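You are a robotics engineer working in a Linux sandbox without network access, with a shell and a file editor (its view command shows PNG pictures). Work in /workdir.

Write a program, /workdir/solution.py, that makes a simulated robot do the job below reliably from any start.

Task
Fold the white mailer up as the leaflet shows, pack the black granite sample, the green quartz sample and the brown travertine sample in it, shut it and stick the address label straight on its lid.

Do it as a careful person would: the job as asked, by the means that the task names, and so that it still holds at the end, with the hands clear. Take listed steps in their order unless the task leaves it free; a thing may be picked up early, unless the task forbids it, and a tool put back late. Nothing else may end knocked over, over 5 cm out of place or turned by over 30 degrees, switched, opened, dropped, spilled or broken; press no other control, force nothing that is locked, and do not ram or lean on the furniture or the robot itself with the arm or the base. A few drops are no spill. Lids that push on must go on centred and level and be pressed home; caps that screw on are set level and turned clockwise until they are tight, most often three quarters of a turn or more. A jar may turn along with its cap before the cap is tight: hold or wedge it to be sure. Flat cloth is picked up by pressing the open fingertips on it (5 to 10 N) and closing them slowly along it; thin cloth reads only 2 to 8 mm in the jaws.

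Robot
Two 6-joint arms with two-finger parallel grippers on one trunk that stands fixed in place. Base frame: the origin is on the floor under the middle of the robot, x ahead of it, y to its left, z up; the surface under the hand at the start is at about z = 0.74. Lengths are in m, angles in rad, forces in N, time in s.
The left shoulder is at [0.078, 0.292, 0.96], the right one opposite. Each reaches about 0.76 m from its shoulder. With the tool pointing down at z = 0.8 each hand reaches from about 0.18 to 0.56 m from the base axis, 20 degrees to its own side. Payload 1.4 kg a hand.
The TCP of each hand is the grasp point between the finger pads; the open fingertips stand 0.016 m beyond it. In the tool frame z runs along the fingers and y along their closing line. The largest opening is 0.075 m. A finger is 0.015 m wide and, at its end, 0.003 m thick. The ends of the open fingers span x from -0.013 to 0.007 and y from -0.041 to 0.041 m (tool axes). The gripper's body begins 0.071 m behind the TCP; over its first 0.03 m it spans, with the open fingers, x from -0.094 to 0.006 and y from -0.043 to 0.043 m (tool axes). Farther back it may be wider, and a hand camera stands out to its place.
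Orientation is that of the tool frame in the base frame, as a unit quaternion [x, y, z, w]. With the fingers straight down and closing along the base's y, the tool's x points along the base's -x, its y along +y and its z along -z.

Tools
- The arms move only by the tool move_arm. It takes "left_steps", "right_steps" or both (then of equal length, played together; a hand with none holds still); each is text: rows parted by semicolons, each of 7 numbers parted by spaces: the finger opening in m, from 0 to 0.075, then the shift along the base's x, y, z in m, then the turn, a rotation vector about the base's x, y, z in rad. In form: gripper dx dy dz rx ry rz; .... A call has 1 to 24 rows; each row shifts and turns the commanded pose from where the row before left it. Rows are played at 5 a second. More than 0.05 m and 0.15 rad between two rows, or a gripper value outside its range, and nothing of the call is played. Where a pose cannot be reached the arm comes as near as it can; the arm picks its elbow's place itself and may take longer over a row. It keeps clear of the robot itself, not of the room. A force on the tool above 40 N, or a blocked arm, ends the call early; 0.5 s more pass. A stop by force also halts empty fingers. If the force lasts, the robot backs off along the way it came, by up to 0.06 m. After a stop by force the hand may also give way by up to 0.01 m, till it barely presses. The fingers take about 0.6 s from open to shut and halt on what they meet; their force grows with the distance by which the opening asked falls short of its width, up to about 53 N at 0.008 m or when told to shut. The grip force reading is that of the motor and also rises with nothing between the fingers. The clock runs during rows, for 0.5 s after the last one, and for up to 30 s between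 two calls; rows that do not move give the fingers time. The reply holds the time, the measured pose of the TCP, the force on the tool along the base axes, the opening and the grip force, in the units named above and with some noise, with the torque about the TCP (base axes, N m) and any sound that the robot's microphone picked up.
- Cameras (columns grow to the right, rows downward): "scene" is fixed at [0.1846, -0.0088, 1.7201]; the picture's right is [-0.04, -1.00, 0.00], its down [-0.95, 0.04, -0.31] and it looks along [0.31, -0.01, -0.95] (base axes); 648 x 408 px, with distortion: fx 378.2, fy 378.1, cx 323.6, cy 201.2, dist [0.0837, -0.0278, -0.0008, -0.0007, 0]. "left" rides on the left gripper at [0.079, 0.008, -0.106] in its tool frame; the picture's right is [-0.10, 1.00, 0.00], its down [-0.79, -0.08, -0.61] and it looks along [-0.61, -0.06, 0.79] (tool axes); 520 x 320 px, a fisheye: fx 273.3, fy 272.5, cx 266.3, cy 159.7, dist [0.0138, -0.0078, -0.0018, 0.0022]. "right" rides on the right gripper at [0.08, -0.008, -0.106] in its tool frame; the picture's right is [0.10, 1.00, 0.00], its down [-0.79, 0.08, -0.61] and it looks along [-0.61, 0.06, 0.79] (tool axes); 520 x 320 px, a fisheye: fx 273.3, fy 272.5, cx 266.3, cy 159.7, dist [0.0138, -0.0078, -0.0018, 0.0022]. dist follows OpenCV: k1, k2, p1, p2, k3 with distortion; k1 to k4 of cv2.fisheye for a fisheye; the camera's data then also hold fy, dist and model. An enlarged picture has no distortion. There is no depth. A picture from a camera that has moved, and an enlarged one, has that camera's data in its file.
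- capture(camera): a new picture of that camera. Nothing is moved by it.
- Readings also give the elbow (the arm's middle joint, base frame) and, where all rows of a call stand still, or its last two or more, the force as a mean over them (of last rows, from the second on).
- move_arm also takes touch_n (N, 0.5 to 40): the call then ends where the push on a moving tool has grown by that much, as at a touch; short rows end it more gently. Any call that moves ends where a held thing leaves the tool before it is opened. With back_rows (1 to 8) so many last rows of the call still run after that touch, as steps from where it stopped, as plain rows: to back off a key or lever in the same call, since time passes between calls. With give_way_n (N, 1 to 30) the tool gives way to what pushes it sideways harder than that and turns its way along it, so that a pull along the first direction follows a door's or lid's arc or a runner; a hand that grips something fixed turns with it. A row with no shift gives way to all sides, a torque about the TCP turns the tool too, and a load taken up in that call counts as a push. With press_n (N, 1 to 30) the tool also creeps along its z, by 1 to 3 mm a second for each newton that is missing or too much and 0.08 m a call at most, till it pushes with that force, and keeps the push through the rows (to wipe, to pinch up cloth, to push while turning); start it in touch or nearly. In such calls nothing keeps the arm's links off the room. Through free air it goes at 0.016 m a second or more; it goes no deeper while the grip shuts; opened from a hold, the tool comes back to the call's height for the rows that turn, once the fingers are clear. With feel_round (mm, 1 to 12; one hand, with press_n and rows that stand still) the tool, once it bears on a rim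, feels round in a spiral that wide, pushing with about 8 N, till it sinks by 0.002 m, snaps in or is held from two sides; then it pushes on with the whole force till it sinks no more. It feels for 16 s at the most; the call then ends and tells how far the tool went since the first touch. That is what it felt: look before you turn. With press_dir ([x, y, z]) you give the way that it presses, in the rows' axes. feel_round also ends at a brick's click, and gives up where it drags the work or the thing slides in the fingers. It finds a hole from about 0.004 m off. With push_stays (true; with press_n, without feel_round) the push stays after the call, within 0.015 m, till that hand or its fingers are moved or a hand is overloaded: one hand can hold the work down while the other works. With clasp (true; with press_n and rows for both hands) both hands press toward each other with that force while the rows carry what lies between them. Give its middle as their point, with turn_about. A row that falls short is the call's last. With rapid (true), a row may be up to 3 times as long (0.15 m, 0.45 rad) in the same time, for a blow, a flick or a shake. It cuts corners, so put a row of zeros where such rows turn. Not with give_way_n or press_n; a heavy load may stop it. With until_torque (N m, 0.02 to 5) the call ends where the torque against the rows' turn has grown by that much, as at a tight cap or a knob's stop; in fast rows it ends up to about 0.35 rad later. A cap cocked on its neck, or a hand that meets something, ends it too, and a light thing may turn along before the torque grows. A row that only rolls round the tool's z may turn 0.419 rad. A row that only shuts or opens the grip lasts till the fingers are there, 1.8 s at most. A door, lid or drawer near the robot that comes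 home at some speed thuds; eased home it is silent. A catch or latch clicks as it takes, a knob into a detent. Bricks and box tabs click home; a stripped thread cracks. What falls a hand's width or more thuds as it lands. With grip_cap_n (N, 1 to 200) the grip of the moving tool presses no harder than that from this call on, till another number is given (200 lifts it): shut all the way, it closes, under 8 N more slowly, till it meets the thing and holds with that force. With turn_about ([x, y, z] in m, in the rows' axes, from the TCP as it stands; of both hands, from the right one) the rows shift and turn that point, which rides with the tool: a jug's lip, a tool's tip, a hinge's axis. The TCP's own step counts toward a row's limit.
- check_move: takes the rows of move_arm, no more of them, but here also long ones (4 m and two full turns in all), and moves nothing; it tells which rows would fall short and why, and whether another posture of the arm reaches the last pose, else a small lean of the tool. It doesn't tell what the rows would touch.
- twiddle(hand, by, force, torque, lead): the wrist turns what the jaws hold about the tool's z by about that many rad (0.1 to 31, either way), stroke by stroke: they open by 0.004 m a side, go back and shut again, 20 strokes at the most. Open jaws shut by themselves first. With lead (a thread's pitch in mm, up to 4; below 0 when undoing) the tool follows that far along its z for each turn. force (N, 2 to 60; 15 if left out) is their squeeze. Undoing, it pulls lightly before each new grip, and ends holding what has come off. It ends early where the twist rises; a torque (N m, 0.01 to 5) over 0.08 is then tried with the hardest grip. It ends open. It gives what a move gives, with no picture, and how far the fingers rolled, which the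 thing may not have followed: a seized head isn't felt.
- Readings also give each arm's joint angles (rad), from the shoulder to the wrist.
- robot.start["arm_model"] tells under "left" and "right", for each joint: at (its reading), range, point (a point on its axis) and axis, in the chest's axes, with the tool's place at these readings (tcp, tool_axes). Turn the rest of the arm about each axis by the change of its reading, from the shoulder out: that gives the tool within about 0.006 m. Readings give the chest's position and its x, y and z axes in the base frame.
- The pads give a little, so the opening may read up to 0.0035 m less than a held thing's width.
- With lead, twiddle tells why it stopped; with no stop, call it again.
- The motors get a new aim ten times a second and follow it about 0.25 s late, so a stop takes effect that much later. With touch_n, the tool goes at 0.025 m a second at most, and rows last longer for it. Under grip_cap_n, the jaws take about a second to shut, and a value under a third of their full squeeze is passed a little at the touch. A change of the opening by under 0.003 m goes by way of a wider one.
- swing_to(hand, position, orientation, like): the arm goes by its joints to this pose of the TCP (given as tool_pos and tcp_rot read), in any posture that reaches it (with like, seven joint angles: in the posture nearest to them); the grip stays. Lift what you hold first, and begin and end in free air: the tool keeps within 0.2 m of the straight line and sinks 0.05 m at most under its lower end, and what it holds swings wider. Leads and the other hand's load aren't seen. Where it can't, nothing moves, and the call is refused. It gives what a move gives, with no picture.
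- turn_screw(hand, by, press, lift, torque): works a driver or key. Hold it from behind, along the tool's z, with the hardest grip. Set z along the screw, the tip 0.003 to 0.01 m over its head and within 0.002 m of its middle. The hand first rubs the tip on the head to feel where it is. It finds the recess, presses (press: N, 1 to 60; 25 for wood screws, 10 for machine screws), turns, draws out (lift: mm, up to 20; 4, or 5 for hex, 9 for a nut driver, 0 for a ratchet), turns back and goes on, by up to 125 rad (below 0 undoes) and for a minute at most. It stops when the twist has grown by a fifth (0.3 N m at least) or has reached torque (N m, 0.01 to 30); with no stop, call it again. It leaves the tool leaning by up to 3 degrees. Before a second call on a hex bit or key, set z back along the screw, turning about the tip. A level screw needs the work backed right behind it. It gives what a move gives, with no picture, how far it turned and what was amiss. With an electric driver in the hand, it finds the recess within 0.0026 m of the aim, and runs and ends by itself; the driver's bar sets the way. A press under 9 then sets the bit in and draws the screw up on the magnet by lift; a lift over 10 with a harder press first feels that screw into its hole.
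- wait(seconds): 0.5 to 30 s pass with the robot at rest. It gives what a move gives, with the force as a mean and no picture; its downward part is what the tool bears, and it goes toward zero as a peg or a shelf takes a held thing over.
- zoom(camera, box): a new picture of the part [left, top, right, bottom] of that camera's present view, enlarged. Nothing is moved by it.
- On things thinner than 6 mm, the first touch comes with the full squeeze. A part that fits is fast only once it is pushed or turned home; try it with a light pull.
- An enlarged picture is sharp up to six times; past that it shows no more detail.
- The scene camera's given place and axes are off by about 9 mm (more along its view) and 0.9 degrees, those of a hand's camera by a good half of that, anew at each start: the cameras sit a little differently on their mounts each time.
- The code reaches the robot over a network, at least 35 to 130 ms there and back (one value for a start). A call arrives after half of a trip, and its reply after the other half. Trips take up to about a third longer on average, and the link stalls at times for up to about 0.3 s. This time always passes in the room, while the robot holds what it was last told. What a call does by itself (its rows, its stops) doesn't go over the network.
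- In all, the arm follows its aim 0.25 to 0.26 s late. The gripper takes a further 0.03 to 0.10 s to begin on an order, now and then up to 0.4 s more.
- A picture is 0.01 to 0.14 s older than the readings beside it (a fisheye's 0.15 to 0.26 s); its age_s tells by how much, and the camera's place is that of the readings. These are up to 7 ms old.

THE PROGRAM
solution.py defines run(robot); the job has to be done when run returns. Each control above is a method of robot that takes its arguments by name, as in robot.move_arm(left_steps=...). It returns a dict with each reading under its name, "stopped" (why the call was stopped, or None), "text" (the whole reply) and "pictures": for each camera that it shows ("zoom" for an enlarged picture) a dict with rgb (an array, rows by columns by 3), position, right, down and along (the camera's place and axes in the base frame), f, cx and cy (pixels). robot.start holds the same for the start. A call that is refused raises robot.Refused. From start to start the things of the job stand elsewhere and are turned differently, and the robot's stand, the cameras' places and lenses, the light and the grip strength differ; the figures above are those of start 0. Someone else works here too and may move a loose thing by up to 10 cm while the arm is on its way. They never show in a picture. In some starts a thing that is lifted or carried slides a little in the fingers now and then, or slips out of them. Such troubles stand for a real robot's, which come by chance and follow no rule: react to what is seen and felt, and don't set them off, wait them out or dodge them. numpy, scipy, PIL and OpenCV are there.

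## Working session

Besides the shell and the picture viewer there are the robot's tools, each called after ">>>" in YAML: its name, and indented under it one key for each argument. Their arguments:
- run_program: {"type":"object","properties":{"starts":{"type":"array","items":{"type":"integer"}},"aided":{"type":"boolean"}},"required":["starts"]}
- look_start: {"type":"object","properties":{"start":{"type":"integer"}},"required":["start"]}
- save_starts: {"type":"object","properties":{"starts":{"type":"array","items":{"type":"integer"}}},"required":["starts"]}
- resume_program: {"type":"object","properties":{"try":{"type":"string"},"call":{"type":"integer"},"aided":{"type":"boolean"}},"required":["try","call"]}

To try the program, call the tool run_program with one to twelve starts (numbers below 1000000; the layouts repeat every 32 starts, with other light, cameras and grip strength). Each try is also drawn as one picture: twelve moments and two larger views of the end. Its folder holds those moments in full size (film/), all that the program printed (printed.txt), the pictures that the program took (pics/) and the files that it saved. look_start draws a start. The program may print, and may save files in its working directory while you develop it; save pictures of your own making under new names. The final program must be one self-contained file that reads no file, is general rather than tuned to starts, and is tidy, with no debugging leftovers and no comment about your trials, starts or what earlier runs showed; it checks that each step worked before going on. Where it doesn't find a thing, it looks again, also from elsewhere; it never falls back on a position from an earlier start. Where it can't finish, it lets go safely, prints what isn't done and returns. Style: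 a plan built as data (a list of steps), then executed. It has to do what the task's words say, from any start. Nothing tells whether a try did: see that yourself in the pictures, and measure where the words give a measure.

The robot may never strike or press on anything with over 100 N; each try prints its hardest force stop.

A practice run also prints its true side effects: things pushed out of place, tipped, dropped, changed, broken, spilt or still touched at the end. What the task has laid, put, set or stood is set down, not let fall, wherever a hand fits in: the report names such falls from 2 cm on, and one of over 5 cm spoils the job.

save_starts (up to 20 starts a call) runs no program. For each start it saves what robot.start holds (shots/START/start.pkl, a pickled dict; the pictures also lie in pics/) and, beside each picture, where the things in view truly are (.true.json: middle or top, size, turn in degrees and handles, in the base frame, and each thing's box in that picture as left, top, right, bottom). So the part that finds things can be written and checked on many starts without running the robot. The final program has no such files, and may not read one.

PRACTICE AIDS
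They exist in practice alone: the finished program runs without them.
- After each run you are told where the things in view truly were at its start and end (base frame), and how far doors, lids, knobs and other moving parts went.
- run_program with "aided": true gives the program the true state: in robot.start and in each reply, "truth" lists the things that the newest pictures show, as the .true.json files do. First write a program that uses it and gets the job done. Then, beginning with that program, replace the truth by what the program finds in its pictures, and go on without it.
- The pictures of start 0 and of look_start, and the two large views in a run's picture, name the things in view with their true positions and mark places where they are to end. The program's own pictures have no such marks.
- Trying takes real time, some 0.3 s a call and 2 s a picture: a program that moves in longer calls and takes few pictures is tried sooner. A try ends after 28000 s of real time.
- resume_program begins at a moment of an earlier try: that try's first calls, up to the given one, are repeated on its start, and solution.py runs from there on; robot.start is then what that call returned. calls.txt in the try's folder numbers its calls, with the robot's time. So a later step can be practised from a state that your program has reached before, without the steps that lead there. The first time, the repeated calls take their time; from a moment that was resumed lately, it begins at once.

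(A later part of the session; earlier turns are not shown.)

```bash
cd /workdir; cat src/j_lid.py | sed -n 1,400p
```

```text
# ---------------------------------------------------------------- the lid and the label

def move_box(job, goal):
    """Slides the folded box to a pose by one of its sides."""
    arms = job.arms
    for _ in range(3):
        if apart(job.box.pose, goal) < 14:
            return
        ends = np.array([job.box.pose, goal])
        hand = max(SIDE, key=lambda one: arms.spare(one, ends @ sided(one, SIDE_GRIP)).min() - 20 * SIDE[one] * np.sign(goal[1, 3]))
        job.rest(OTHER[hand])
        job.approach(hand, behind(65, SIDE_GRIP), 26)
        arms.go(hand, job.on(hand, SIDE_GRIP), step=15)
        arms.settle({hand: job.on(hand, SIDE_GRIP)})
        arms.grip(hand, 5, 12, "the side")
        arms.follow({hand: [goal @ sided(hand, SIDE_GRIP)]}, slack=10, step=12)
        arms.jaws(hand, 26)
        arms.back_off(hand, 65)
        job.eyes.expect_pose(goal, 6, 3)
        job.look(hand)


def place_box(job):
    """Brings the box to where both hands can work its lid."""
    job.release()
    job.look()
    if job.box.angles["lid"] > 15:
        return
    job.tucker = max(SIDE, key=lambda hand: shutting(hand).best(job, shutting_place(hand)[None], apart(job.box.pose, shutting_place(hand)) / 50)[1])
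    move_box(job, shutting_place(job.tucker))


def crease_flap(job):
    """Bends the tuck flap once, so that it folds at its crease later."""
    arms, hand = job.arms, job.tucker
    if job.box.angles["flap"] > 20:
        return
    job.rest(OTHER[hand])
    job.approach(hand, behind(60, flap_grip(job.seen_by(hand), 0)), 30)
    box = job.seen_by(hand)
    arms.go(hand, job.on(hand, flap_grip(box, 0)))
    arms.grip(hand, 1, 5, "the flap")
    job.bending = {"flap": 32}
    arms.go(hand, *up(-2, job.on(hand, [flap_grip(box, angle) for angle in (10, 20, 30, 40, 50, 58, 66)])), step=12)
    arms.wait(4)
    arms.go(hand, *job.on(hand, [flap_grip(box, angle) for angle in (55, 45, 35)]), step=12)
    arms.jaws(hand, 30)
    arms.back_off(hand, 60)
    job.check_bend(hand)
    require(job.box.angles["flap"] > 15, "the flap has not taken its crease")


def start_wings(job):
    """Folds both wings in and tips the lid till they are within the sides."""
    arms, slants = job.arms, dict(zip((job.tucker, OTHER[job.tucker]), WING_SLANTS))
    if job.box.angles["lid"] > 35:
        return

    def grip(hand, wing, lid):
        return wing_grip(job.seen_by(hand), wing, lid, slants[hand])

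    def now(hand):
        return grip(hand, job.box.angles[hand + " wing"], job.box.angles["lid"])

    for hand in slants:
        job.approach(hand, behind(65, now(hand)), 30, without=["flap"] * int(job.box.angles["flap"] > 45))
    arms.move({hand: [job.on(hand, now(hand))] for hand in SIDE}, step=12)
    arms.move({hand: [arms.aim[hand]] * 3 for hand in SIDE}, dict.fromkeys(SIDE, 0), grip_cap_n=200)
    require(all(1 < arms.opening(hand) < 5 for hand in SIDE), "a hand has missed its wing")
    lid = job.box.angles["lid"]
    job.bending = {"lid": 25, "left wing": 70, "right wing": 70}
    arms.move({hand: up(-4, job.on(hand, [grip(hand, wing, lid) for wing in np.linspace(job.box.angles[hand + " wing"], 94, 7)[1:]]))
               for hand in SIDE}, step=12)
    arms.move({hand: up(-4, job.on(hand, [grip(hand, 94, angle) for angle in np.linspace(lid, 40, 6)[1:]])) for hand in SIDE}, step=12)
    arms.wait(3)
    job.eyes.expect({"lid": 39, "left wing": 90, "right wing": 90}, 3)
    job.look(slide=10, tilt=1.5, least=0.3)


def at_lid(job, angle, behind=6):
    return job.on(OTHER[job.tucker], lid_push(job.seen_by(OTHER[job.tucker]), angle, behind))


def steady_lid(job):
    """Lets the wings go one by one, with a fingertip behind the lid before the second."""
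    arms, hand, other = job.arms, job.tucker, OTHER[job.tucker]
    arms.jaws(other, 20)
    arms.back_off(other, 45)
    job.approach(other, lid_push(job.seen_by(other), job.box.angles["lid"], 24), 0, tilt=1.5, least=0.3)
    job.holder = (other, "loose")
    arms.follow({other: [at_lid(job, job.box.angles["lid"])]}, slack=6)
    arms.jaws(hand, 20)
    arms.back_off(hand, 42)


def fold_flap(job):
    """Folds the flap well past square, so that it stays bent."""
    arms, hand, other = job.arms, job.tucker, OTHER[job.tucker]
    if job.box.angles["flap"] > 58:
        return
    job.approach(hand, up(22, flap_fold(job.seen_by(hand), job.box.angles["lid"], job.box.angles["flap"])), 0, tilt=1)
    lid = job.box.angles["lid"]
    for flaps, pause in (((50, 66, 80, 94, 106, 118), 3), ((104, 90, 76, 60), 0.5)):
        lids = np.maximum(lid, np.interp(flaps, (50, 106), (39, 42)))
        arms.follow({hand: job.on(hand, [flap_fold(job.seen_by(hand), *angles) for angles in zip(lids, flaps)]),
                     other: [at_lid(job, angle) for angle in lids]}, slack=35, step=6)
        arms.wait(pause)
    arms.go(hand, up(15, behind(20, arms.aim[hand])))
    job.eyes.expect({"lid": max(lid, 41)}, 3)
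    job.bending = {"flap": 68}
    job.check_bend(hand)
    require(job.box.angles["flap"] > 50, "the flap has not stayed bent")


def tuck_flap(job):
    """One fingertip closes the lid while the other holds the flap back, till it is in behind the front wall."""
    arms, hand, other = job.arms, job.tucker, OTHER[job.tucker]

    def through(lids, flaps, behind=3):
        pushes = [flap_push(job.seen_by(hand), *angles, behind) for angles in zip(lids, flaps)]
        return arms.follow({hand: job.on(hand, pushes), other: [at_lid(job, angle) for angle in lids]}, slack=32, step=6)

    if job.box.angles["lid"] > 60:
        return
    job.approach(hand, flap_push(job.seen_by(hand), job.box.angles["lid"], job.box.angles["flap"], 28), 0)
    lid = max(job.box.angles["lid"], 42)
    job.bending = {"flap": 72, "lid": 45}
    require(through([lid] * 4, np.linspace(job.box.angles["flap"], 116, 4)) < 8, "the flap does not give way")
    require(through(np.linspace(lid, 66, 6)[1:], np.linspace(116, 112, 5)) < 9, "the lid does not close")
    job.bending = {"flap": 98, "lid": 66}
    arms.follow({hand: [behind(distance, arms.pose(hand)) for distance in (20, 40)]}, slack=32)
    job.eyes.expect(job.bending, 5)


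def press_lid(job):
    """Pushes the lid home."""
    arms, hand = job.arms, OTHER[job.tucker]
    job.bending = {"lid": 92}
    arms.follow({hand: [at_lid(job, angle) for angle in (72, 78, 85) if angle > job.box.angles["lid"] or angle == 85]}, slack=12, step=6)
    arms.touch(hand, 25, 9)
    arms.press(hand, 14)
    arms.wait(8)
    arms.lift(hand, 60, step=6)
    job.holder = (None, None)
    job.eyes.expect({"flap": 88}, 3)
    job.rest(job.tucker)
    job.check_bend(hand, slide=10)
    require(job.box.angles["back"] + job.box.angles["lid"] > 174, "the lid has not stayed shut")


def take_label(job):
    """Peels the label off its feeder by the end that stands out."""
    arms, table = job.arms, job.table

    def ease(pinch):
        hand, *way = pinch
        poses = [table.label @ label_pinch(height, 15, *way) for height in (0, 80)]
        poses = np.array([behind(45, poses[0])] + poses + [job.box.pose @ ON_LID @ label_pinch(height, 22, *way) for height in (55, 10)])
        free = Room(job.things(without=["label"]), floor=TABLE - 5).clearance(balls_at(hand, joints_for(hand, poses)[0], 20))
        return min(arms.spare(hand, poses).min(), free[:, FINGERS:].min(), 10) - abs(way[1]) / 10

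    if job.pinch:
        return
    job.rest(L, R)
    job.look()
    require(table.see_label(), "the label is not in sight")
    hand, *way = max(((hand, flip, slant) for hand in SIDE for flip in (1, -1) for slant in range(-45, 46, 15)), key=ease)
    T = table.label @ label_pinch(0, 15, *way)
    job.travel(hand, behind(45, T), 30)
    require(not table.label_gone(), "the label has been moved")
    arms.settle({hand: behind(45, T)})
    arms.follow({hand: [T]}, slack=8)
    arms.jaws(hand, 10)
    arms.jaws(hand, 0, grip_cap_n=200)
    job.pinch = (hand, *way)
    peeling = ((-27, 7), (-26, 15), (-24, 25), (-20, 45), (-20, 80))
    arms.go(hand, *[table.label @ label_pinch(height, 15, *way, along) for along, height in peeling], step=6)


def lay_label(job):
    """Lays the label straight on the lid, where the other hand holds it while the fingers let go."""
    arms, (hand, flip, slant), other = job.arms, job.pinch, OTHER[job.pinch[0]]
    if job.laid:
        return
    job.rest(other)
    job.approach(hand, sided(hand, ON_LID @ label_pinch(55, 22, flip, slant, -31)), 0, without=["label"], bulk=25, least=0.25)
    askew = job.table.label_turn(arms.pose(hand) @ inverse(label_pinch(0, 0, flip, slant)))
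    if askew is None and not job.table.label_gone():
        job.pinch = None
        raise Trouble("the label has stayed on its feeder")
    lid = job.box.pose @ ON_LID
    arms.follow({hand: [lid @ label_pinch(height, 22, flip, slant - (askew or 0), -30) for height in (55, 38, 28, 18, 9)]}, slack=6)
    job.travel(other, up(30, lid @ sided(other, dab(0, 24))), 30)
    bear_down(job, other, lid @ sided(other, dab(0, 24)), 8)
    arms.jaws(hand, 10)
    job.laid = True
    arms.go(hand, shift(-35 * unit(arms.aim[hand][:3, 2] * (1, 1, 0))) @ arms.aim[hand], step=3)
    arms.go(hand, up(45, behind(12, arms.aim[hand])))
    arms.lift(other, 40)


def smooth_label(job):
    """Dabs the label down all over, and makes sure that it lies straight on a lid that is shut."""
    hand = OTHER[job.pinch[0]]
    job.rest(OTHER[hand])
    job.approach(hand, shift(SIDE[hand] * ON_LID[0, 3], 0, 124) @ dab(0, 8), 30, least=0.25)
    for u, v in ((0, 8), (0, -8), (0, -22), (17, -20), (17, 20), (-17, 20), (-17, -20)):
        bear_down(job, hand, job.box.pose @ ON_LID @ sided(hand, dab(u, v)), 8)
        job.arms.lift(hand, 14)
    job.arms.lift(hand, 50)
    job.rest(L, R)
    job.look(least=0.25)
    require(job.box.angles["back"] + job.box.angles["lid"] > 174, "the lid has not stayed shut")
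    askew = job.table.label_turn(job.box.pose @ ON_LID)
    job.laid = askew is not None
    require(askew is not None and abs(askew) < 6, "the label does not lie straight on the lid")
```

```bash
cd /workdir; cat src/i_fold.py; cat src/y_plan.py
```

```text
# ---------------------------------------------------------------- folding the walls

DRAG, UPRIGHT = 11, {"front": 85, "back": 86.5}
PUSHED = np.array([(u, 0, 0) for u in np.arange(-220, 221, 40)] + [(0, v, 0) for v in np.arange(-100, 281, 38)]
                  + [(u, v, 0) for u in (-100, -50, 50, 100) for v in (-90, 90, 180)]) + UP * CARD / 2


def bear_down(job, hand, T, force):
    """Sets a fingertip down at a pose from above, and presses."""
    job.arms.go(hand, up(12, T))
    job.arms.settle({hand: up(12, T)})
    require(job.arms.touch(hand, 30), "the %s hand does not find the mailer" % hand)
    job.arms.press(hand, force)


def slide_once(job, goal):
    """Draws the flat blank toward a pose under a fingertip of each hand."""
    arms, room = job.arms, Room(raised(job.things()), floor=0)
    tips = moved(np.array([blend(job.box.pose, goal, share) for share in np.linspace(0, 1, 5)]), PUSHED)
    poses, ease = {}, {}
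    for hand in SIDE:
        poses[hand] = np.tile(lying(0, 0, -90) @ sided(hand, tool((0, 0, 0), 20, -18, 20)), tips.shape[:2] + (1, 1))
        poses[hand][..., :3, 3] = tips
        free = room.clearance(balls_at(hand, joints_for(hand, poses[hand])[0], 0)).min(-1)
        ease[hand] = np.min([arms.spare(hand, poses[hand]), free, job.table.room(tips) - 10], (0, 1))
    between_hands = (tips[:, :, None, 1] - tips[:, None, :, 1]).min(0)
    score = np.minimum(np.minimum(ease[L][:, None], ease[R]), np.minimum(12, (between_hands - 90) / 6)) + np.minimum(between_hands, 260) / 100
    if score.max() < 4:
        return False
    paths = {hand: poses[hand][:, i] for hand, i in zip(SIDE, np.unravel_index(score.argmax(), score.shape))}
    before = job.box.pose
    for hand in SIDE:
        job.travel(hand, up(50, paths[hand][0]), 0)
    job.look(L, R, creep=0)
    if apart(before, job.box.pose) < 12:
        for hand in SIDE:
            bear_down(job, hand, paths[hand][0], DRAG - 5)
        for _ in range(4):
            steps = [blend(job.box.pose, goal, share) @ inverse(job.box.pose) for share in (0.25, 0.5, 0.75, 1)]
            tips = {hand: arms.pose(hand)[:3, 3] for hand in SIDE}
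            outward = max(unit(apply(steps[-1], tip) - tip)[:2] @ unit((tip - SHOULDER[hand])[:2]) for hand, tip in tips.items()) > 0.3
            paths = {hand: [shift(apply(step, tip) - tip) @ arms.aim[hand] for step in steps] for hand, tip in tips.items()}
            if min(room.clearance(balls_at(hand, joints_for(hand, paths[hand][-1])[0], 0)).min() for hand in SIDE) < -3:
                break
            try:
                arms.move(paths, step=5 if outward else 10, press_n=DRAG - 5 * outward, press_dir=[0, 0, -1], push_stays=True)
            except Trouble:
                break
            finally:
                job.eyes.expect_pose(blend(job.box.pose, goal, 0.7), 8 + apart(job.box.pose, goal) / 4, 5)
            job.look(creep=0)
            if apart(job.box.pose, goal) < 10:
                break
        eased = {hand: shift((arms.pose(hand) - arms.aim[hand])[:3, 3] * (1, 1, 0)) @ arms.aim[hand] for hand in SIDE}
        arms.move({hand: [up(20, eased[hand]), up(80, eased[hand])] for hand in SIDE})
        job.look(L, R, creep=0)
    return True


def slide_blank(job):
    """Brings the flat blank to where a hand can get under its side."""
    for goal in job.slide:
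        for _ in range(3):
            if apart(job.box.pose, goal) > (18 if goal is job.slide[-1] else 30):
                most = min(1, 50 / (1e-6 + abs(between(job.box.pose, goal)[5])))
                require(any(slide_once(job, blend(job.box.pose, goal, most * share)) for share in (1, 0.6, 0.3)), "the blank cannot be slid")


def hold_base(job, hand, others):
    """Bears down on the base with a fingertip, clear of the given poses of the other hand."""
    if job.holder == (hand, "base"):
        return
    job.release()
    holds = job.on(hand, BASE_HOLDS)
    balls = balls_at(hand, joints_for(hand, holds)[0], 0)
    taken = balls_at(OTHER[hand], joints_for(OTHER[hand], job.on(OTHER[hand], others))[0], SCOOP_GAP)
    free = np.min([Room(raised(job.things()), other, floor=0).clearance(balls).min(1) for other in taken], 0)
    spare = np.minimum(job.arms.spare(hand, holds), job.arms.spare(hand, up(100, holds)))
    best = BASE_HOLDS[np.argmax(np.minimum(spare, free) + (spare + free) / 20)]
    if Room(NOTHING, job.arms.balls(OTHER[hand]), floor=0).clearance(balls_at(hand, joints_for(hand, job.on(hand, up(70, best)))[0], 0)).min() < 40:
        job.travel(OTHER[hand], job.on(OTHER[hand], scoop(-14, 110)))
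    job.approach(hand, up(70, best), 0)
    bear_down(job, hand, job.on(hand, best), 18)
    job.holder = (hand, "base")


def get_under(job, hand, then):
    """Works a finger under the end of a flat side chain, and goes on through some more poses."""
    arms = job.arms
    for lower in (0, 2, -2, 4):
        job.approach(hand, scoop(-14, 60), SCOOP_GAP)
        beside = job.on(hand, scoop(-14, 0))
        arms.go(hand, up(12, beside))
        arms.settle({hand: up(12, beside)})
        level = (arms.pose(hand) - beside)[2, 3] if arms.touch(hand, 18, 6) else lower
        arms.go(hand, *up(level, job.on(hand, SCOOP_UP)), step=6)
        arms.go(hand, *up(level, job.on(hand, SCOOP_UNDER[:2])), step=14)
        if SIDE[hand] * job.box.pose[:3, 0] @ (arms.pose(hand) - arms.aim[hand])[:3, 3] > 4:
            return arms.go(hand, *up(level, job.on(hand, SCOOP_UNDER[2:] + then)), step=14)
    raise Trouble("the %s hand does not get under the card" % hand)


def take_up(job):
    """Grips the blank by a side chain and lifts it."""
    arms, hand = job.arms, job.carrier
    hold_base(job, OTHER[hand], SCOOP_UP + SCOOP_UNDER)
    get_under(job, hand, SCOOP_GRIP)
    arms.go(hand, job.on(hand, chain_grip()), gap=25, step=10)
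    arms.grip(hand, 1, 5, "the side of the blank")
    job.rest(OTHER[hand])
    arms.carrying, job.put_down = hand, lambda: (job.rest(OTHER[hand]), set_down(job))
    arms.go(hand, *[within_reach(hand, T) for T in job.on(hand, chain_arc()[1:])], step=20)


def carry(job, T):
    """Takes the hanging blank through the air by the arm's joints, high enough for its far end."""
    hand = job.carrier
    way = arm_at(hand, np.linspace(*joints_for(hand, np.array([job.arms.aim[hand], T]))[0], 7)[1:])[0]
    lowest = [hanging(job.box, hand, pose).points()[:, 2].min() for pose in way]
    job.arms.go(hand, *[within_reach(hand, up(max(0, TABLE + 40 - low), pose)) for pose, low in zip(way, lowest)], step=16)


def fold_front(job):
    """Folds the front wall in the air: one hand turns the wall and the other the blank."""
    arms, hand, other = job.arms, job.carrier, OTHER[job.carrier]

    def stage(share):
        grip = job.places["twist"] @ carried(hand, twist(share))
        box = hanging(job.box.bent({"front": max(135 * share, job.box.angles["front"])}), hand, grip)
        return box, {hand: grip, other: placed(box, other, front_grip(facing(box, other)))}

    def through(shares):
        arms.move({one: [stage(share)[1][one] for share in shares] for one in SIDE}, step=20)

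    box, poses = stage(job.box.angles["front"] / 135)
    carry(job, poses[hand])
    arms.settle({hand: poses[hand]})
    arms.travel(other, behind(70, poses[other]), np.vstack([box.points(), job.table.points()]), WIDE)
    box = job.eyes.look_aloft([hanging(job.box, hand, arms.pose(hand), give) for give in (1, 1.3, 1.6, 2)], other)
    T = placed(box, other, front_grip(facing(box, other)))
    arms.settle({other: behind(70, T)})
    arms.go(other, T)
    arms.grip(other, 1, 5, "the front wall")
    arms.go(other, poses[other], step=15)
    through(np.linspace(max(0, job.box.angles["front"] / 135), 1, 11)[1:])
    arms.wait(10)
    through((0.9, 0.8, 0.7, 0.63))
    arms.carrying = None
    arms.jaws(other, 40)
    arms.back_off(other, 70)
    arms.carrying = hand
    job.eyes.expect({"front": STANDING["front"]}, or_as_before=True)
    arms.travel(other, REST[other], np.vstack([hanging(job.box, hand, arms.pose(hand)).points(), job.table.points()]))


def fold_back(job):
    """Folds the back wall against the table by tipping the base over it."""
    arms, hand = job.arms, job.carrier
    there, back = (job.places["topple"] @ carried(hand, poses) for poses in (TOPPLE, RIGHTING))
    carry(job, there[0])
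    arms.settle({hand: there[0]})
    arms.go(hand, *there[1:], step=20)
    arms.wait(15)
    arms.go(hand, *back, step=20)
    job.eyes.expect({"back": STANDING["back"]}, or_as_before=True)


def set_down(job):
    """Lays the blank where its sides are to be folded, or back where it lay if it is still flat."""
    arms, hand = job.arms, job.carrier
    place = job.places["sides" if job.box.angles["back"] > 45 else "start"]
    T = placed(Mailer(place), hand, chain_grip())
    way = [within_reach(hand, pose) for pose in placed(Mailer(place), hand, chain_arc()[::-1])]
    carry(job, way[0])
    arms.go(hand, *way, step=18)
    arms.settle({hand: T})
    arms.carrying = None
    arms.go(hand, *[shift(place[:3, 0] * SIDE[hand] * out) @ T for out in (4, 8, 55)], gap=44, step=8)
    arms.go(hand, within_reach(hand, up(90, arms.aim[hand])))
    job.eyes.expect({hand + " " + name: 0 for name in CHAIN}, 3)
    job.eyes.expect_pose(place, 12, 5)
    job.look(hand)


def fold_ends(job):
    """Folds the front and the back wall up."""
    take_up(job)
    if job.box.angles["front"] < 60:
        fold_front(job)
    if job.box.angles["back"] < 45:
        fold_back(job)
    set_down(job)
    require(job.box.angles["front"] > 60 and job.box.angles["back"] > 45, "a wall has not stayed up")


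def fold_ear(job, hand, end):
    """Pushes an ear in, well past square, so that it stays there."""
    arms, ear = job.arms, "%s %s ear" % (hand, end)
    if job.box.angles[ear] > 62:
        return
    hold_base(job, OTHER[hand], [ear_push(job.seen_by(hand), wall, angle) for wall in EAR_LEANS for angle in (75, 145)] + [chain_push(100)])
    now = max(job.box.angles[ear], 0)
    job.approach(hand, up(30, behind(70, ear_push(job.seen_by(hand), end, now, 28))), 0)
    box = job.seen_by(hand)
    start = job.on(hand, ear_push(box, end, now, 28))
    arms.go(hand, up(8, start))
    arms.settle({hand: start})
    job.bending = {ear: 80}
    arms.go(hand, *job.on(hand, [ear_push(box, end, angle) for angle in np.linspace(now, 145, 8)]), step=12)
    arms.wait(7)
    arms.go(hand, *job.on(hand, [ear_push(box, end, angle) for angle in (115, 90, 65, 50)]), step=15)
    arms.go(hand, job.on(hand, up(30, behind(70, ear_push(box, end, 45, 12)))))
    job.eyes.expect({end: job.box.angles[end]}, 5)
    job.check_bend(hand)
    require(job.box.angles[ear] > 62, "the %s has not stayed in" % ear)


def hold_side(job, hand):
    """Grips a finished side and bears down on it."""
    if job.holder == (hand, "side"):
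        return
    job.release()
    job.approach(hand, behind(75, SIDE_SEAT), 26)
    job.arms.go(hand, job.on(hand, SIDE_SEAT), step=15)
    job.arms.jaws(hand, 11)
    job.arms.touch(hand, 30)
    job.arms.press(hand, 16)
    job.arms.grip(hand, 5, 12, "the side")
    job.holder = (hand, "side")


def spread_ears(job, hand):
    """Pushes both ears of the second side in again, once the first side keeps their walls upright."""
    arms, ears = job.arms, ["%s %s ear" % (hand, end) for end in EAR_LEANS]
    if job.box.angles[hand + " outer"] > 25:
        return
    hold_side(job, OTHER[hand])
    job.approach(hand, up(60, ears_spread(50)[0]), 28)
    for angles, pause in (((50, 70, 90, 105, 120, 135, 150, 160), 6), ((150, 135, 120, 105, 90, 70), 0.5)):
        poses, gaps = zip(*map(ears_spread, angles))
        arms.go(hand, *job.on(hand, poses), gap=gaps, step=8)
        arms.wait(pause)
    arms.lift(hand, 70)
    job.eyes.expect(dict.fromkeys(ears, 90), 6)


def raise_side(job, hand):
    """Lifts a side chain and creases it at the base."""
    arms, outer = job.arms, hand + " outer"
    if job.box.angles[outer] > 25:
        return
    if OTHER[hand] in job.locked:
        hold_side(job, OTHER[hand])
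    else:
        hold_base(job, OTHER[hand], SCOOP_UNDER + [chain_push(100)])
    get_under(job, hand, [scoop(35, 35, 50, 0, 0, 6)])
    job.bending = {outer: 46}
    arms.go(hand, *job.on(hand, [chain_push(angle) for angle in (30, 45, 60, 75, 90 if job.locked else 100)]), step=15)
    arms.wait(4)
    arms.go(hand, *job.on(hand, [chain_push(angle) for angle in (80, 60, 40)]), step=15)
    arms.back_off(hand, 60)
    job.check_bend(hand)
    require(job.box.angles[outer] > 25, "the %s side has not stayed up" % hand)


def lean_on_ear(job, hand):
    """Straddles both ears of a side and bears on the front one with the palm, so that the front wall goes with the hand."""
    arms = job.arms
    job.release()
    job.approach(hand, brace(job.box.angles["front"], 86, 75), 36)
    front = job.box.angles["front"]
    arms.go(hand, job.on(hand, brace(front, 86, 15)), step=15)
    arms.settle({hand: job.on(hand, brace(front, 86, 13))})
    job.holder = (hand, "loose")
    require(arms.touch(hand, 35), "the %s hand does not find the front ear" % hand)
    arms.press(hand, 10, job.box.pose[:3, :3] @ (-3 * SIDE[hand], max(0, 74 - front), 0))
    job.eyes.expect({"front": 84, hand + " front ear": 88}, 5)


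def brace_walls(job, hand):
    """Sets the front and the back wall nearly upright and holds them so by this hand's two ears."""
    arms, other = job.arms, OTHER[hand]

    def off(end):
        return UPRIGHT[end] - job.box.angles[end]

    for _ in range(3):
        lean_on_ear(job, hand)
        job.approach(other, up(60, ear_grip(job.box.angles["back"], 84)), 32)
        told, lag = job.box.angles["back"], 2.5
        arms.go(other, job.on(other, ear_grip(told, (job.box.angles[other + " back ear"] + 90) / 2)), step=12)
        arms.go(other, *[job.on(other, ear_grip(told))] * 4, gap=0, grip_cap_n=200)
        require(1 < arms.opening(other) < 5, "the %s hand has missed the back ear" % other)
        for _ in range(5):
            if abs(off("front")) > 1.3:
                arms.press(hand, 10, job.box.pose[:3, 1] * off("front") * 1.1)
            if abs(off("back")) > 1.3:
                angles = np.linspace(told, min(told + off("back") + lag, 100), 4)[1:]
                arms.go(other, *job.on(other, [ear_grip(angle) for angle in angles]), step=6)
                told, lag = angles[-1], 0
            job.eyes.expect({**UPRIGHT, other + " back ear": 90, other + " front ear": 87}, 3)
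            job.look(slide=3)
            if max(abs(off(end)) for end in ENDS) < 1.8:
                break
        arms.jaws(hand, 0)
        arms.jaws(other, 22)
        arms.go(other, behind(30, arms.aim[other]), up(60, behind(50, arms.aim[other])))
        job.eyes.expect({hand + " back ear": 90, other + " back ear": 86}, 3)
        job.look(other, slide=3)
        if all(82.5 < job.box.angles[end] < 91.5 for end in ENDS):
            return
        job.release()
        job.eyes.expect({"front": 72, "back": 66}, 6, or_as_before=True)
    raise Trouble("the walls do not stay upright")


def rolled(job, hand):
    return min(job.box.angles[hand + " outer"], job.box.angles[hand + " inner"]) > 80


def roll_side(job, hand):
    """Rolls a side chain over the ears and curls it down inside them."""
    arms = job.arms
    if job.locked:
        hold_side(job, OTHER[hand])
    else:
        brace_walls(job, OTHER[hand])
    curled = sum(job.box.angles[hand + " " + name] for name in CHAIN) > 112
    outside, *way = ROLL_AGAIN if curled else [ROLL_OUTSIDE] + ROLL_OVER
    job.approach(hand, behind(70, outside), WIDE)
    arms.go(hand, job.on(hand, outside))
    arms.settle({hand: job.on(hand, outside)})
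    job.bending = {hand + " outer": 65, hand + " top": 55, hand + " inner": 60}
    arms.go(hand, *job.on(hand, way), step=12)
    for T, gap in zip(job.on(hand, ROLL_DOWN), CURL_GAPS):
        arms.go(hand, T, gap=gap, step=8, grip_cap_n=25)


def lock_side(job, hand):
    """Squeezes a rolled side flat, so that its tabs are over their slots, then eases the grip and bears down till they click."""
    arms = job.arms
    if rolled(job, hand):
        job.approach(hand, behind(75, SIDE_SEAT), 30)
    else:
        roll_side(job, hand)
    arms.heard = ""
    arms.go(hand, job.on(hand, shift(-5, 0, 0) @ SIDE_SEAT), step=10)
    arms.go(hand, *[job.on(hand, SIDE_SEAT)] * 2, gap=14, grip_cap_n=200)
    for out in (4, 8):
        arms.jaws(hand, 0, grip_cap_n=200)
        if arms.opening(hand) < 12:
            break
        arms.jaws(hand, 30)
        arms.follow({hand: [job.on(hand, shift(out, 0, 0) @ SIDE_SEAT)]}, slack=12)
    for first, ease in ((True, 7), (False, 4), (False, 12), (False, 7)):
        arms.grip(hand, 5, 12, "the side")
        job.bending = {}
        job.eyes.expect({hand + " outer": 90, hand + " top": 70, hand + " inner": 109, **{hand + " %s ear" % end: 90 for end in ENDS}}, 2)
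        arms.jaws(hand, 0, grip_cap_n=ease)
        if first:
            arms.touch(hand, 30, 10)
        arms.press(hand, 18)
        if "click" in arms.heard:
            break
        if job.locked:
            job.release()
        arms.jaws(hand, 16)
    else:
        raise Trouble("the %s side has not clicked home" % hand)
    job.eyes.fix({hand + " outer": 90, hand + " top": 88, hand + " inner": 92, **{hand + " %s ear" % end: 90 for end in ENDS}})
    job.eyes.loose.update(dict.fromkeys(ENDS, 0.4))
    job.locked.append(hand)
    arms.grip(hand, 5, 12, "the side")
    job.release()
    job.holder = (hand, "side")


# ---------------------------------------------------------------- the plan

# Each step: what it does, how often it is tried, and its actions with their arguments.
PLAN = [
    ("find the things on the table", 3, [(survey,)]),
    ("align the left hand", 2, [(align, L)]),
    ("align the right hand", 2, [(align, R)]),
    ("fold the front and the back wall up", 6, [(survey,), (find_stones,), (choose_places,), (clear_stones,), (slide_blank,), (fold_ends,)]),
    ("fold the ears in", 4, [(fold_ear, hand, end) for hand in (L, R) for end in ("front", "back")]),
    ("fold the right side over its ears", 4, [(raise_side, R), (lock_side, R)]),
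    ("fold the left side over its ears", 4, [(spread_ears, L), (raise_side, L), (lock_side, L)]),
    *[("pack the " + name, 4, [(pack_stone, name)]) for name in STONES],
    ("shut the lid", 4, [(place_box,), (crease_flap,), (start_wings,), (steady_lid,), (fold_flap,), (tuck_flap,), (press_lid,)]),
    ("stick the label on", 4, [(take_label,), (lay_label,), (smooth_label,)]),
]


def attempt(job, what, tries, actions):
    """Runs a step, and after any trouble lets go, looks again and starts it over."""
    for _ in range(tries):
        try:
            for action, *arguments in actions:
                action(job, *arguments)
            return True
        except job.troubles as trouble:
            print("Trouble with the step '%s': %s" % (what, trouble))
            recover(job)
    return False


def run(robot):
    job = Job(robot)
    for number, step in enumerate(PLAN):
        if not attempt(job, *step):
            print("Not done: " + "; ".join(what for what, _, _ in PLAN[number:]))
            return
    print("The mailer is folded, packed, shut and labelled.")
```

```bash
cd /workdir; cat src/f_job.py; cat dev/h.py
```

```text
# ---------------------------------------------------------------- what all steps use

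REST = {hand: frame((280, -440 * side, 920), -UP, EY) for hand, side in SIDE.items()}
LOOKOUTS = [(hand, frame((x, -y * side, z), -UP, EY)) for x, y, z in ((300, 200, 1020), (400, 340, 960)) for hand, side in SIDE.items()]
NOTHING = np.array([[2000.0, 0, 0]])


def require(condition, what):
    if not condition:
        raise Trouble(what)


class Job:
    """The arms, the eyes, what is known of the table and the places chosen for the work."""

    def __init__(self, robot):
        self.arms = Arms(robot)
        self.eyes = Eyes(robot, self.arms)
        self.troubles = (Trouble, robot.Refused, ValueError, LookupError, cv2.error)
        self.table = None
        self.places = {}
        self.carrier = self.tucker = R
        self.holder = (None, None)
        self.slide, self.stuck, self.moves, self.spoilt = [], [], [], []
        self.locked, self.packed = [], []
        self.put_down, self.bending, self.pinch, self.laid = None, {}, None, False

    @property
    def box(self):
        return self.eyes.box

    def on(self, hand, poses):
        return placed(self.box, hand, poses)

    def seen_by(self, hand):
        return facing(self.box, hand)

    def things(self, without=()):
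        return np.vstack([self.box.points(without), self.table.points(without)]) if self.table else NOTHING

    def travel(self, hand, T, gap=None, without=(), bulk=0):
        self.arms.travel(hand, T, self.things(without), gap, bulk)

    def rest(self, *hands):
        for hand in hands:
            if hand == self.holder[0]:
                self.release()
            if np.abs(between(self.arms.pose(hand), REST[hand])).max() > 25:
                self.travel(hand, REST[hand])

    def look(self, *hands, **doubts):
        """Finds the mailer again; a hand that holds it off its middle tilts it a little."""
        doubts = {"tilt": 2 if self.holder[1] == "side" else 0.3, "least": 0.32 if self.holder[0] else 0.38, **doubts}
        require(self.eyes.look(*hands, **doubts), "the mailer is not in sight")

    def approach(self, hand, T, gap, without=(), bulk=0, **doubts):
        """Takes a hand to a pose that is given for the mailer, and makes sure from there that the mailer has stayed."""
        for _ in range(4):
            goal = self.on(hand, T)
            self.travel(hand, goal, gap, without, bulk)
            self.look(hand, **doubts)
            if np.abs(between(goal, self.on(hand, T))).max() < 15:
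                return self.arms.settle({hand: within_reach(hand, self.on(hand, T))})
        raise Trouble("the mailer does not stay in place")

    def check_bend(self, *hands, **doubts):
        """Looks how far the creases that were being bent have stayed bent."""
        self.eyes.expect(self.bending, or_as_before=True)
        self.bending = {}
        self.look(*hands, **doubts)

    def release(self):
        """Takes off the hand that holds the mailer down."""
        (hand, hold), self.holder = self.holder, (None, None)
        if hold == "base":
            self.arms.lift(hand, 100)
        elif hold:
            self.arms.jaws(hand, 34)
            self.arms.go(hand, behind(30, self.arms.aim[hand]), up(70, behind(45, self.arms.aim[hand])))


def withdraw(job, hand):
    """Lets a hand go of whatever it is on, by the freest way."""
    arms = job.arms
    arms.unload(hand)
    room = Room(job.things(), arms.balls(OTHER[hand]))
    if room.clearance(arms.balls(hand)).min() > 12:
        return
    if arms.gap[hand] < 30 and arms.opening(hand) > 1:
        arms.jaws(hand, np.clip(arms.opening(hand) + 14, 36 * (arms.opening(hand) > 5), WIDE))
    ways = np.array([[up(share * high, behind(share * back, arms.aim[hand])) for share in (0.25, 0.5, 1)]
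                     for back, high in ((70, 5), (50, 35), (25, 60), (0, 75))])
    free = np.sort(room.clearance(balls_at(hand, joints_for(hand, ways)[0], arms.gap[hand])), -1)[..., :4].mean((1, 2))
    arms.go(hand, ways[np.argmax(free + np.minimum(arms.spare(hand, ways).min(1), 0)), -1], step=15)


def recover(job):
    """Sets down what is carried, takes both hands off and looks at the mailer anew."""
    put_down, job.put_down = job.put_down, None
    steps = [put_down] if put_down and job.arms.carrying and job.arms.opening(job.arms.carrying) > 1 else []
    job.arms.carrying = None
    order = [OTHER[job.holder[0]], job.holder[0]] if job.holder[0] else [L, R]
    job.holder = (None, None)
    steps += [lambda hand=hand: withdraw(job, hand) for hand in order] + [lambda hand=hand: job.rest(hand) for hand in order + order]
    job.eyes.expect(job.bending, or_as_before=True)
    job.bending = {}
    for step in steps + [lambda: job.look(slide=15, creep=5)]:
        try:
            step()
        except job.troubles:
            pass


def viewpoints(job, hand):
    """Varied poses of a hand from which its camera sees much of the mailer."""
    rng, points, room = np.random.default_rng(1), job.box.points()[::8], Room(job.things())
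    middle = Mailer(lying(*np.clip(points.mean(0)[:2] - (50, 0), (340, -70), (430, 70)), -90))
    poses = placed(middle, hand, [tool(row[:3], *row[3:]) for row in rng.uniform((-60, -100, 90, -10, -65, -80), (160, 120, 190, 65, 15, 110), (600, 6))])
    q, spare = joints_for(hand, poses)
    sights = np.array([apply(inverse(T @ job.eyes.mount[hand]), points) for T in poses])
    share = np.mean((np.abs(sights[..., 0]) < sights[..., 2]) & (np.abs(sights[..., 1] / sights[..., 2] + 0.15) < 0.45), 1)
    good = np.flatnonzero((spare > 7) & (share > 0.35) & (room.clearance(balls_at(hand, q, WIDE)).min(1) > 35))
    require(len(good) > 7, "the %s camera has no view of the mailer" % hand)
    chosen = [good[np.argmax(share[good])]]
    while len(chosen) < 7:
        chosen.append(good[np.linalg.norm(q[good, None] - q[chosen], axis=2).min(1).argmax()])
    for i in range(1, len(chosen)):
        chosen[i:] = sorted(chosen[i:], key=lambda k: np.linalg.norm(q[k] - q[chosen[i - 1]]))
    return poses[chosen]


def find_stones(job):
    """Makes sure where the samples lie, and looks all over the table for the missing ones, if need be with the hands' cameras."""
    table, found = job.table, []
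    missing = [name for name in STONES if name not in job.packed and not (name in table.stones and table.see_stone(name, "scene"))]
    table.stones = {name: pose for name, pose in table.stones.items() if name not in missing}
    if missing:
        table.spot_stones("scene", found)
    for hand, lookout in LOOKOUTS:
        if len(found) < len(missing):
            job.travel(hand, lookout, WIDE)
            table.spot_stones(hand, found)
            table.spot_stones("scene", found)
            job.rest(hand)
    require(len(found) >= len(missing), "a sample is not in sight")
    table.name_stones(missing, found)


def survey(job):
    """Finds the mailer, the table's edges, the leaflet and the label."""
    job.rest(L, R)
    if job.table is None:
        job.eyes.search()
    job.look(creep=0)
    job.table = Table(job.eyes, job.table.stones if job.table else {})
    require(job.table.label is not None, "the label is not in sight")


def align(job, hand):
    """Learns by its camera where a hand truly is."""
    pictures = []
    for T in viewpoints(job, hand):
        job.travel(hand, T, WIDE)
        if job.eyes.look(hand, slide=4, creep=0):
            pictures += job.eyes.pictures
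    job.rest(hand)
    require(len(pictures) > 4, "the %s camera does not show the mailer" % hand)
    job.eyes.learn_fingertips(hand, pictures)
import sys; sys.path.insert(0,'/workdir/dev')
from n import *
import n as N, os, traceback
class Counted:
    def __init__(s,r): s.r=r; s.n=0; s.start=r.start; s.Refused=r.Refused; s.T=Truth(); s.M=None; s.t=r.start.get('time_s',0)
    def __getattr__(s,name):
        f=getattr(s.r,name)
        def call(**k):
            s.n+=1; out=f(**k); s.t=out.get('time_s',s.t)
            if out.get('truth'):
                try: s.M=s.T(out)
                except Exception: pass
            return out
        return call
G={}
def log(*x): print('[%d %.0fs]'%(G['r'].n,G['r'].t),*x)
T0=time.time()
def angs(M,seen=None): return ' '.join('%s=%.0f%s'%(sh(k),v,'' if seen is None or k in seen else '?') for k,v in M.angles.items() if abs(v)>1.5)
def truth(tag=''):
    r=G['r']
    if r.M is not None: log('  T',tag,f1(r.M.pose[:3,3]),f1(euler(r.M.pose)),angs(r.M,r.T.seen))
def hand(h,tag=''):
    a=G['job'].arms; P=a.pose(h); log('  ',tag,h[0].upper(),f1(P[:3,3]),'d',f1(between(a.aim[h],P)),'F',f1(a.force(h)),'g%.1f'%a.opening(h))
_look=Eyes.look
def look(s,*hands,**k):
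    t0=time.process_time(); pre=dict(box=s.box,errors=s.errors.copy(),doubt=s.doubt.astype(np.float32),changed=dict(s.changed),mount=s.mount,hands=hands,k=k,balls={h:s.arms.balls(h) for h in SIDE},n0=G['r'].n)
    ok=_look(s,*hands,**k); r=G['r']; B=s.box
    if r.M is not None and B.angles['front']>20: pickle.dump({**pre,'n':r.n,'M':r.M,'seen':r.T.seen,'got':B},open('looks.pkl','ab'))
    if r.M is not None:
        bad=' '.join('%s:%+.0f%s'%(sh(c),B.angles[c]-r.M.angles[c],'' if c in r.T.seen else '?') for c in CREASES if abs(B.angles[c]-r.M.angles[c])>(1.5 if c in ENDS else 4.5))
        log('look',''.join(h[0] for h in hands),'%.2f'%s.support,'' if ok else 'FAILED',f1([*r.M.pose[:2,3],yaw_of(r.M.pose)]),angs(r.M),'| err',f1(between(r.M.pose,B.pose)[[0,1,5]]),bad,'%.1fs'%(time.process_time()-t0))
    else: log('look',''.join(h[0] for h in hands),'%.2f'%s.support,'' if ok else 'FAILED',f1([*B.pose[:2,3],yaw_of(B.pose)]),angs(B))
    return ok
Eyes.look=look
_la=Eyes.look_aloft
def la(s,g,h):
    B=_la(s,g,h); M=G['r'].M
    if M is not None: p=lambda b:b.point('front',-50*SIDE[h]*-1,-96); log('aloft %.2f'%s.support,'model err',f1(p(g[0])-p(M)),'seen err',f1(p(B)-p(M)),f1(between(M.pose,B.pose)[3:]))
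    return B
Eyes.look_aloft=la
_see=Table.see_stone
def see(s,name,cam):
    ok=_see(s,name,cam); t=G['r'].T.things.get(name); P=s.stones[name]
    log('stone',name[:5],cam,ok,f1(P[:2,3]),'' if t is None else 'err'+f1([*(P[:2,3]-1000*np.array(t['centre'][:2])),wrap(yaw_of(P)-t['yaw'],180)])); return ok
Table.see_stone=see
_lt=Table.label_turn
def lt(s,P):
    a=_lt(s,P); t=G['r'].T.things.get('address label')
    log('label turn',a,'' if t is None else 'true %.1f tilt %s at %s'%(wrap(t['yaw']-yaw_of(P),180),t.get('tilt'),f1(apply(inverse(P),1000*np.array(t['centre']))))); return a
Table.label_turn=lt
_ln=Table._label_near
def ln(s,P):
    o=_ln(s,P); t=G['r'].T.things.get('address label')
    log('label %.2f %.2f'%o[1:],f1([*o[0][:2,3],yaw_of(o[0])]),'' if t is None else 'err'+f1([*(o[0][:2,3]-1000*np.array(t['centre'][:2])),wrap(yaw_of(o[0])-t['yaw'],180)])); return o
Table._label_near=ln
_cp=N.choose_places
def choose_places(job):
    _cp(job); t=job.table; log('table',f1(t.low),f1(t.high),'leaflet',int(t.leaflet[:,0].min()),'carrier',job.carrier,'stuck',job.stuck,'slide',len(job.slide),*['%s%s'%(n,f1([*p[:2,3],yaw_of(p)])) for n,p in job.places.items()],*['%s>%s%d%s'%(m[0][:2],m[1][0][0],m[1][1],f1(m[2][:2,3])) for m in job.moves])
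PLAN[3][2][2]=(choose_places,)
def trace():
    _move=Arms.move
    def move(s,paths,*x,**k):
        try: return _move(s,paths,*x,**k)
        finally:
            if 'heard' in s.reply['text']: log('   ',re.search('heard.*',s.reply['text'])[0][:60])
            for l in s.reply['text'].split('\n'):
                if 'short by' in l: log('    SHORT',l[:260])
            if G.get('trace'):
                for h in paths: hand(h)
                truth()
                t=G['r'].T.things.get('address label')
                if t and G.get('act')=='lay_label':
                    M=G['r'].M; log('   LBL',f1(apply(inverse(M.pose),1000*np.array(t['centre']))),'tilt',t.get('tilt'),'yaw %.0f'%wrap(t['yaw']-yaw_of(M.pose),180),*[h[0]+f1(apply(inverse(M.pose),s.pose(h)[:3,3])) for h in SIDE])
                    if G.get('resumed'): [G['r'].capture(camera=h) for h in SIDE]
    Arms.move=move
trace()
def save(job,r,i):
    job.arms.wait(0.5); keep=(job.arms.robot,job.eyes.robot,job.eyes.pictures); job.put_down=job.troubles=None; job.arms.robot=job.eyes.robot=None; job.eyes.pictures=[]
    rep=job.arms.reply; key=[rep['time_s'],*rep['left_tool_pos'],*rep['right_tool_pos']]
    pickle.dump(dict(job=job,n=r.n,i=i,T=r.T,M=r.M),open('ck_%03d.pkl'%i,'wb')); open('keys.txt','a').write(json.dumps([i,r.n,key])+'\n')
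    job.arms.robot,job.eyes.robot,job.eyes.pictures=keep; job.troubles=(Trouble,r.Refused)
def load(r):
    s=r.start; key=np.array([s['time_s'],*s['left_tool_pos'],*s['right_tool_pos']]); best=(1e9,)
    for f in glob.glob('/workdir/runs/*/keys.txt'):
        for l in open(f):
            i,n,k=json.loads(l); d=np.abs((np.array(k)-key)*[.01,1,1,1,1,1,1]).sum()
            if d<best[0]: best=(d,os.path.dirname(f)+'/ck_%03d.pkl'%i)
    print('resume',best); c=pickle.load(open(best[1],'rb')); job=c['job']; job.arms.robot=job.eyes.robot=r; job.arms.reply=s; r.n=c['n']; r.T=c['T']; r.M=c['M']
    return job,c['i']
def runner(plan,upto=None,tries=9,traced=range(3,99)):
    def run(robot):
        sys.stdout=open('log.txt','w',buffering=1); r=Counted(robot); G['r']=r; first=0
        if r.t>0.2: job,first=load(r); G['resumed']=True
        else:
            job=Job(r)
            if 'truth' in r.start: r.M=r.T(r.start)
        G['job']=job; k=0; job.troubles=(Trouble,r.Refused)
        for a,v in (('spoilt',[]),('laid',False)): job.__dict__.setdefault(a,v)
        for i,(what,n,actions) in list(enumerate(plan))[:upto]:
            G['trace']=i in traced; n=min(n,tries)
            for t in range(n):
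                try:
                    for j,(action,*args) in enumerate(actions):
                        if t==0 and i*10+j<first: continue
                        if i>2 and t==0 and i*10+j>first and action.__name__ not in ('find_stones','choose_places','clear_stones','slide_blank'): save(job,r,i*10+j); log('ck',i*10+j)
                        log('==',i*10+j,action.__name__,*args,'cpu%.0f wall%.0f'%(time.process_time(),time.time()-T0)); G['act']=action.__name__; action(job,*args)
                    break
                except Exception as e:
                    log('TROUBLE',str(e)[:110],*[ '%s:%d'%(f.name,f.lineno) for f in traceback.extract_tb(e.__traceback__)[1:]]); hand(L); hand(R); truth()
                    for l in job.arms.reply['text'].split('\n'):
                        if 'reach' in l: print(l[:300])
                    r.capture(camera='scene')
                    if not isinstance(e,(Trouble,r.Refused)) or t==n-1: return
                    recover(job)
        log('DONE'); truth()
        for n,t in r.T.things.items():
            if ('sample' in n or n=='address label') and 'goal' not in n and r.M is not None: log(n,f1(apply(inverse(r.M.pose),1000*np.array(t['centre']))),wrap(t['yaw']-yaw_of(r.M.pose),90))
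    return run
```

```bash
cd /workdir; cat dev/bx.py | head -40; grep -n "TROUBLE\|== " runs/102_start48/log.txt | cut -c1-200 | head -60
```

```text
"""bx.py run start from to : compact trace with hand positions in the true box frame"""
import sys,re,numpy as np
run,st,a,b=sys.argv[1:5]; B=None; last=''; pend=[]
def nums(s): return [float(x) for x in s.split()]
for l in open(f'/workdir/runs/{run}_start{st}/log.txt'):
    m=re.match(r'\[(\d+) (\d+)s\] (.*)',l)
    if not m: continue
    n=int(m[1]); t=m[3]; show=int(a)<=n<=int(b)
    h=re.match(r'\s+([LR]) \((.*?)\) d \((.*?)\) F \((.*?)\) g(.*)',t); T=re.match(r'\s+T\s+\((.*?)\) \((.*?)\) ?(.*)',t)
    if h: pend.append(h); continue
    if T:
        p=np.array(nums(T[1])); e=nums(T[2]); y=np.radians(e[0]); Rm=np.array([[np.cos(y),np.sin(y),0],[-np.sin(y),np.cos(y),0],[0,0,1]]); f=lambda v:' '.join('%d'%round(x) for x in v)
        s=' '.join('%s(%s) d(%s) F(%s) g%s'%(h[1],f(Rm@(np.array(nums(h[2]))-[p[0],p[1],741.5])),f(np.r_[Rm@nums(h[3])[:3],np.linalg.norm(nums(h[3])[3:])]),f(Rm@nums(h[4])),h[5].replace('.0','')) for h in pend); pend=[]
        cur=dict(x.rstrip('?').split('=') for x in T[3].split()); cur['P']=T[1]+' '+T[2]
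        if show:
            ch=[k+'='+v for k,v in cur.items() if not last or (k=='P' and np.abs(np.array(nums(v))-nums(last['P'])).max()>1.5) or (k!='P' and abs(float(v)-float(last.get(k,0)))>1.5)]
            print(n,s,'|',*ch); last={**cur,**({k:last[k] for k in cur if k in last and k+'='+cur[k] not in ch} if last else {})}
    elif show and not t.startswith('ck'): print(n,re.sub(r'\) [a-zA-Z=0-9 -]+\| err',') err',t)[:150])
1:[0 0s] == 0 survey cpu1 wall0
4:[6 3s] == 10 align left cpu2 wall13
12:[30 46s] == 20 align right cpu8 wall95
21:[54 83s] == 30 survey cpu12 wall164
24:[57 83s] == 31 find_stones cpu14 wall172
25:[58 83s] == 32 choose_places cpu17 wall181
27:[58 83s] == 33 clear_stones cpu50 wall224
88:[89 159s] == 34 slide_blank cpu52 wall315
264:[204 282s] == 35 fold_ends cpu61 wall566
278:[212 290s] TROUBLE stopped in row 4 (right hand): the force on the tool passed its limit at 40 N (the readings are from after the fold_ends:189 take_up:108 hold_base:85 bear_down:15 press:301 go:2
289:[217 299s] == 30 survey cpu62 wall592
292:[220 299s] == 31 find_stones cpu63 wall598
296:[223 299s] == 32 choose_places cpu64 wall604
298:[223 299s] == 33 clear_stones cpu75 wall617
314:[231 326s] TROUBLE stopped in row 3 (left hand): the held thing left the tool; the commanded pose is now the measured one clear_stones:169 park_stone:124 pick_stone:77 go:254 move:63 move:229
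321:[234 330s] == 30 survey cpu76 wall649
324:[237 330s] == 31 find_stones cpu77 wall654
328:[240 330s] == 32 choose_places cpu78 wall660
330:[240 330s] == 33 clear_stones cpu90 wall674
414:[283 406s] == 34 slide_blank cpu92 wall757
588:[392 512s] == 35 fold_ends cpu101 wall967
676:[445 650s] == 40 fold_ear left front cpu107 wall1220
707:[466 688s] == 41 fold_ear left back cpu111 wall1284
725:[479 713s] == 42 fold_ear right front cpu114 wall1332
760:[502 752s] == 43 fold_ear right back cpu117 wall1400
778:[515 776s] == 50 raise_side right cpu120 wall1442
804:[532 810s] == 51 lock_side right cpu122 wall1508
868:[570 863s] TROUBLE stopped in row 2 (left hand): the force on the tool passed its limit at 40 N (the readings are from after the  lock_side:352 jaws:274 go:254 move:63 move:229
885:[578 880s] == 50 raise_side right cpu129 wall1645
886:[578 880s] == 51 lock_side right cpu129 wall1645
913:[595 908s] TROUBLE the right hand has missed the back ear lock_side:347 roll_side:329 brace_walls:295 require:12
928:[602 921s] == 50 raise_side right cpu133 wall1728
929:[602 921s] == 51 lock_side right cpu133 wall1728
952:[616 943s] TROUBLE the right hand has missed the back ear lock_side:347 roll_side:329 brace_walls:295 require:12
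```

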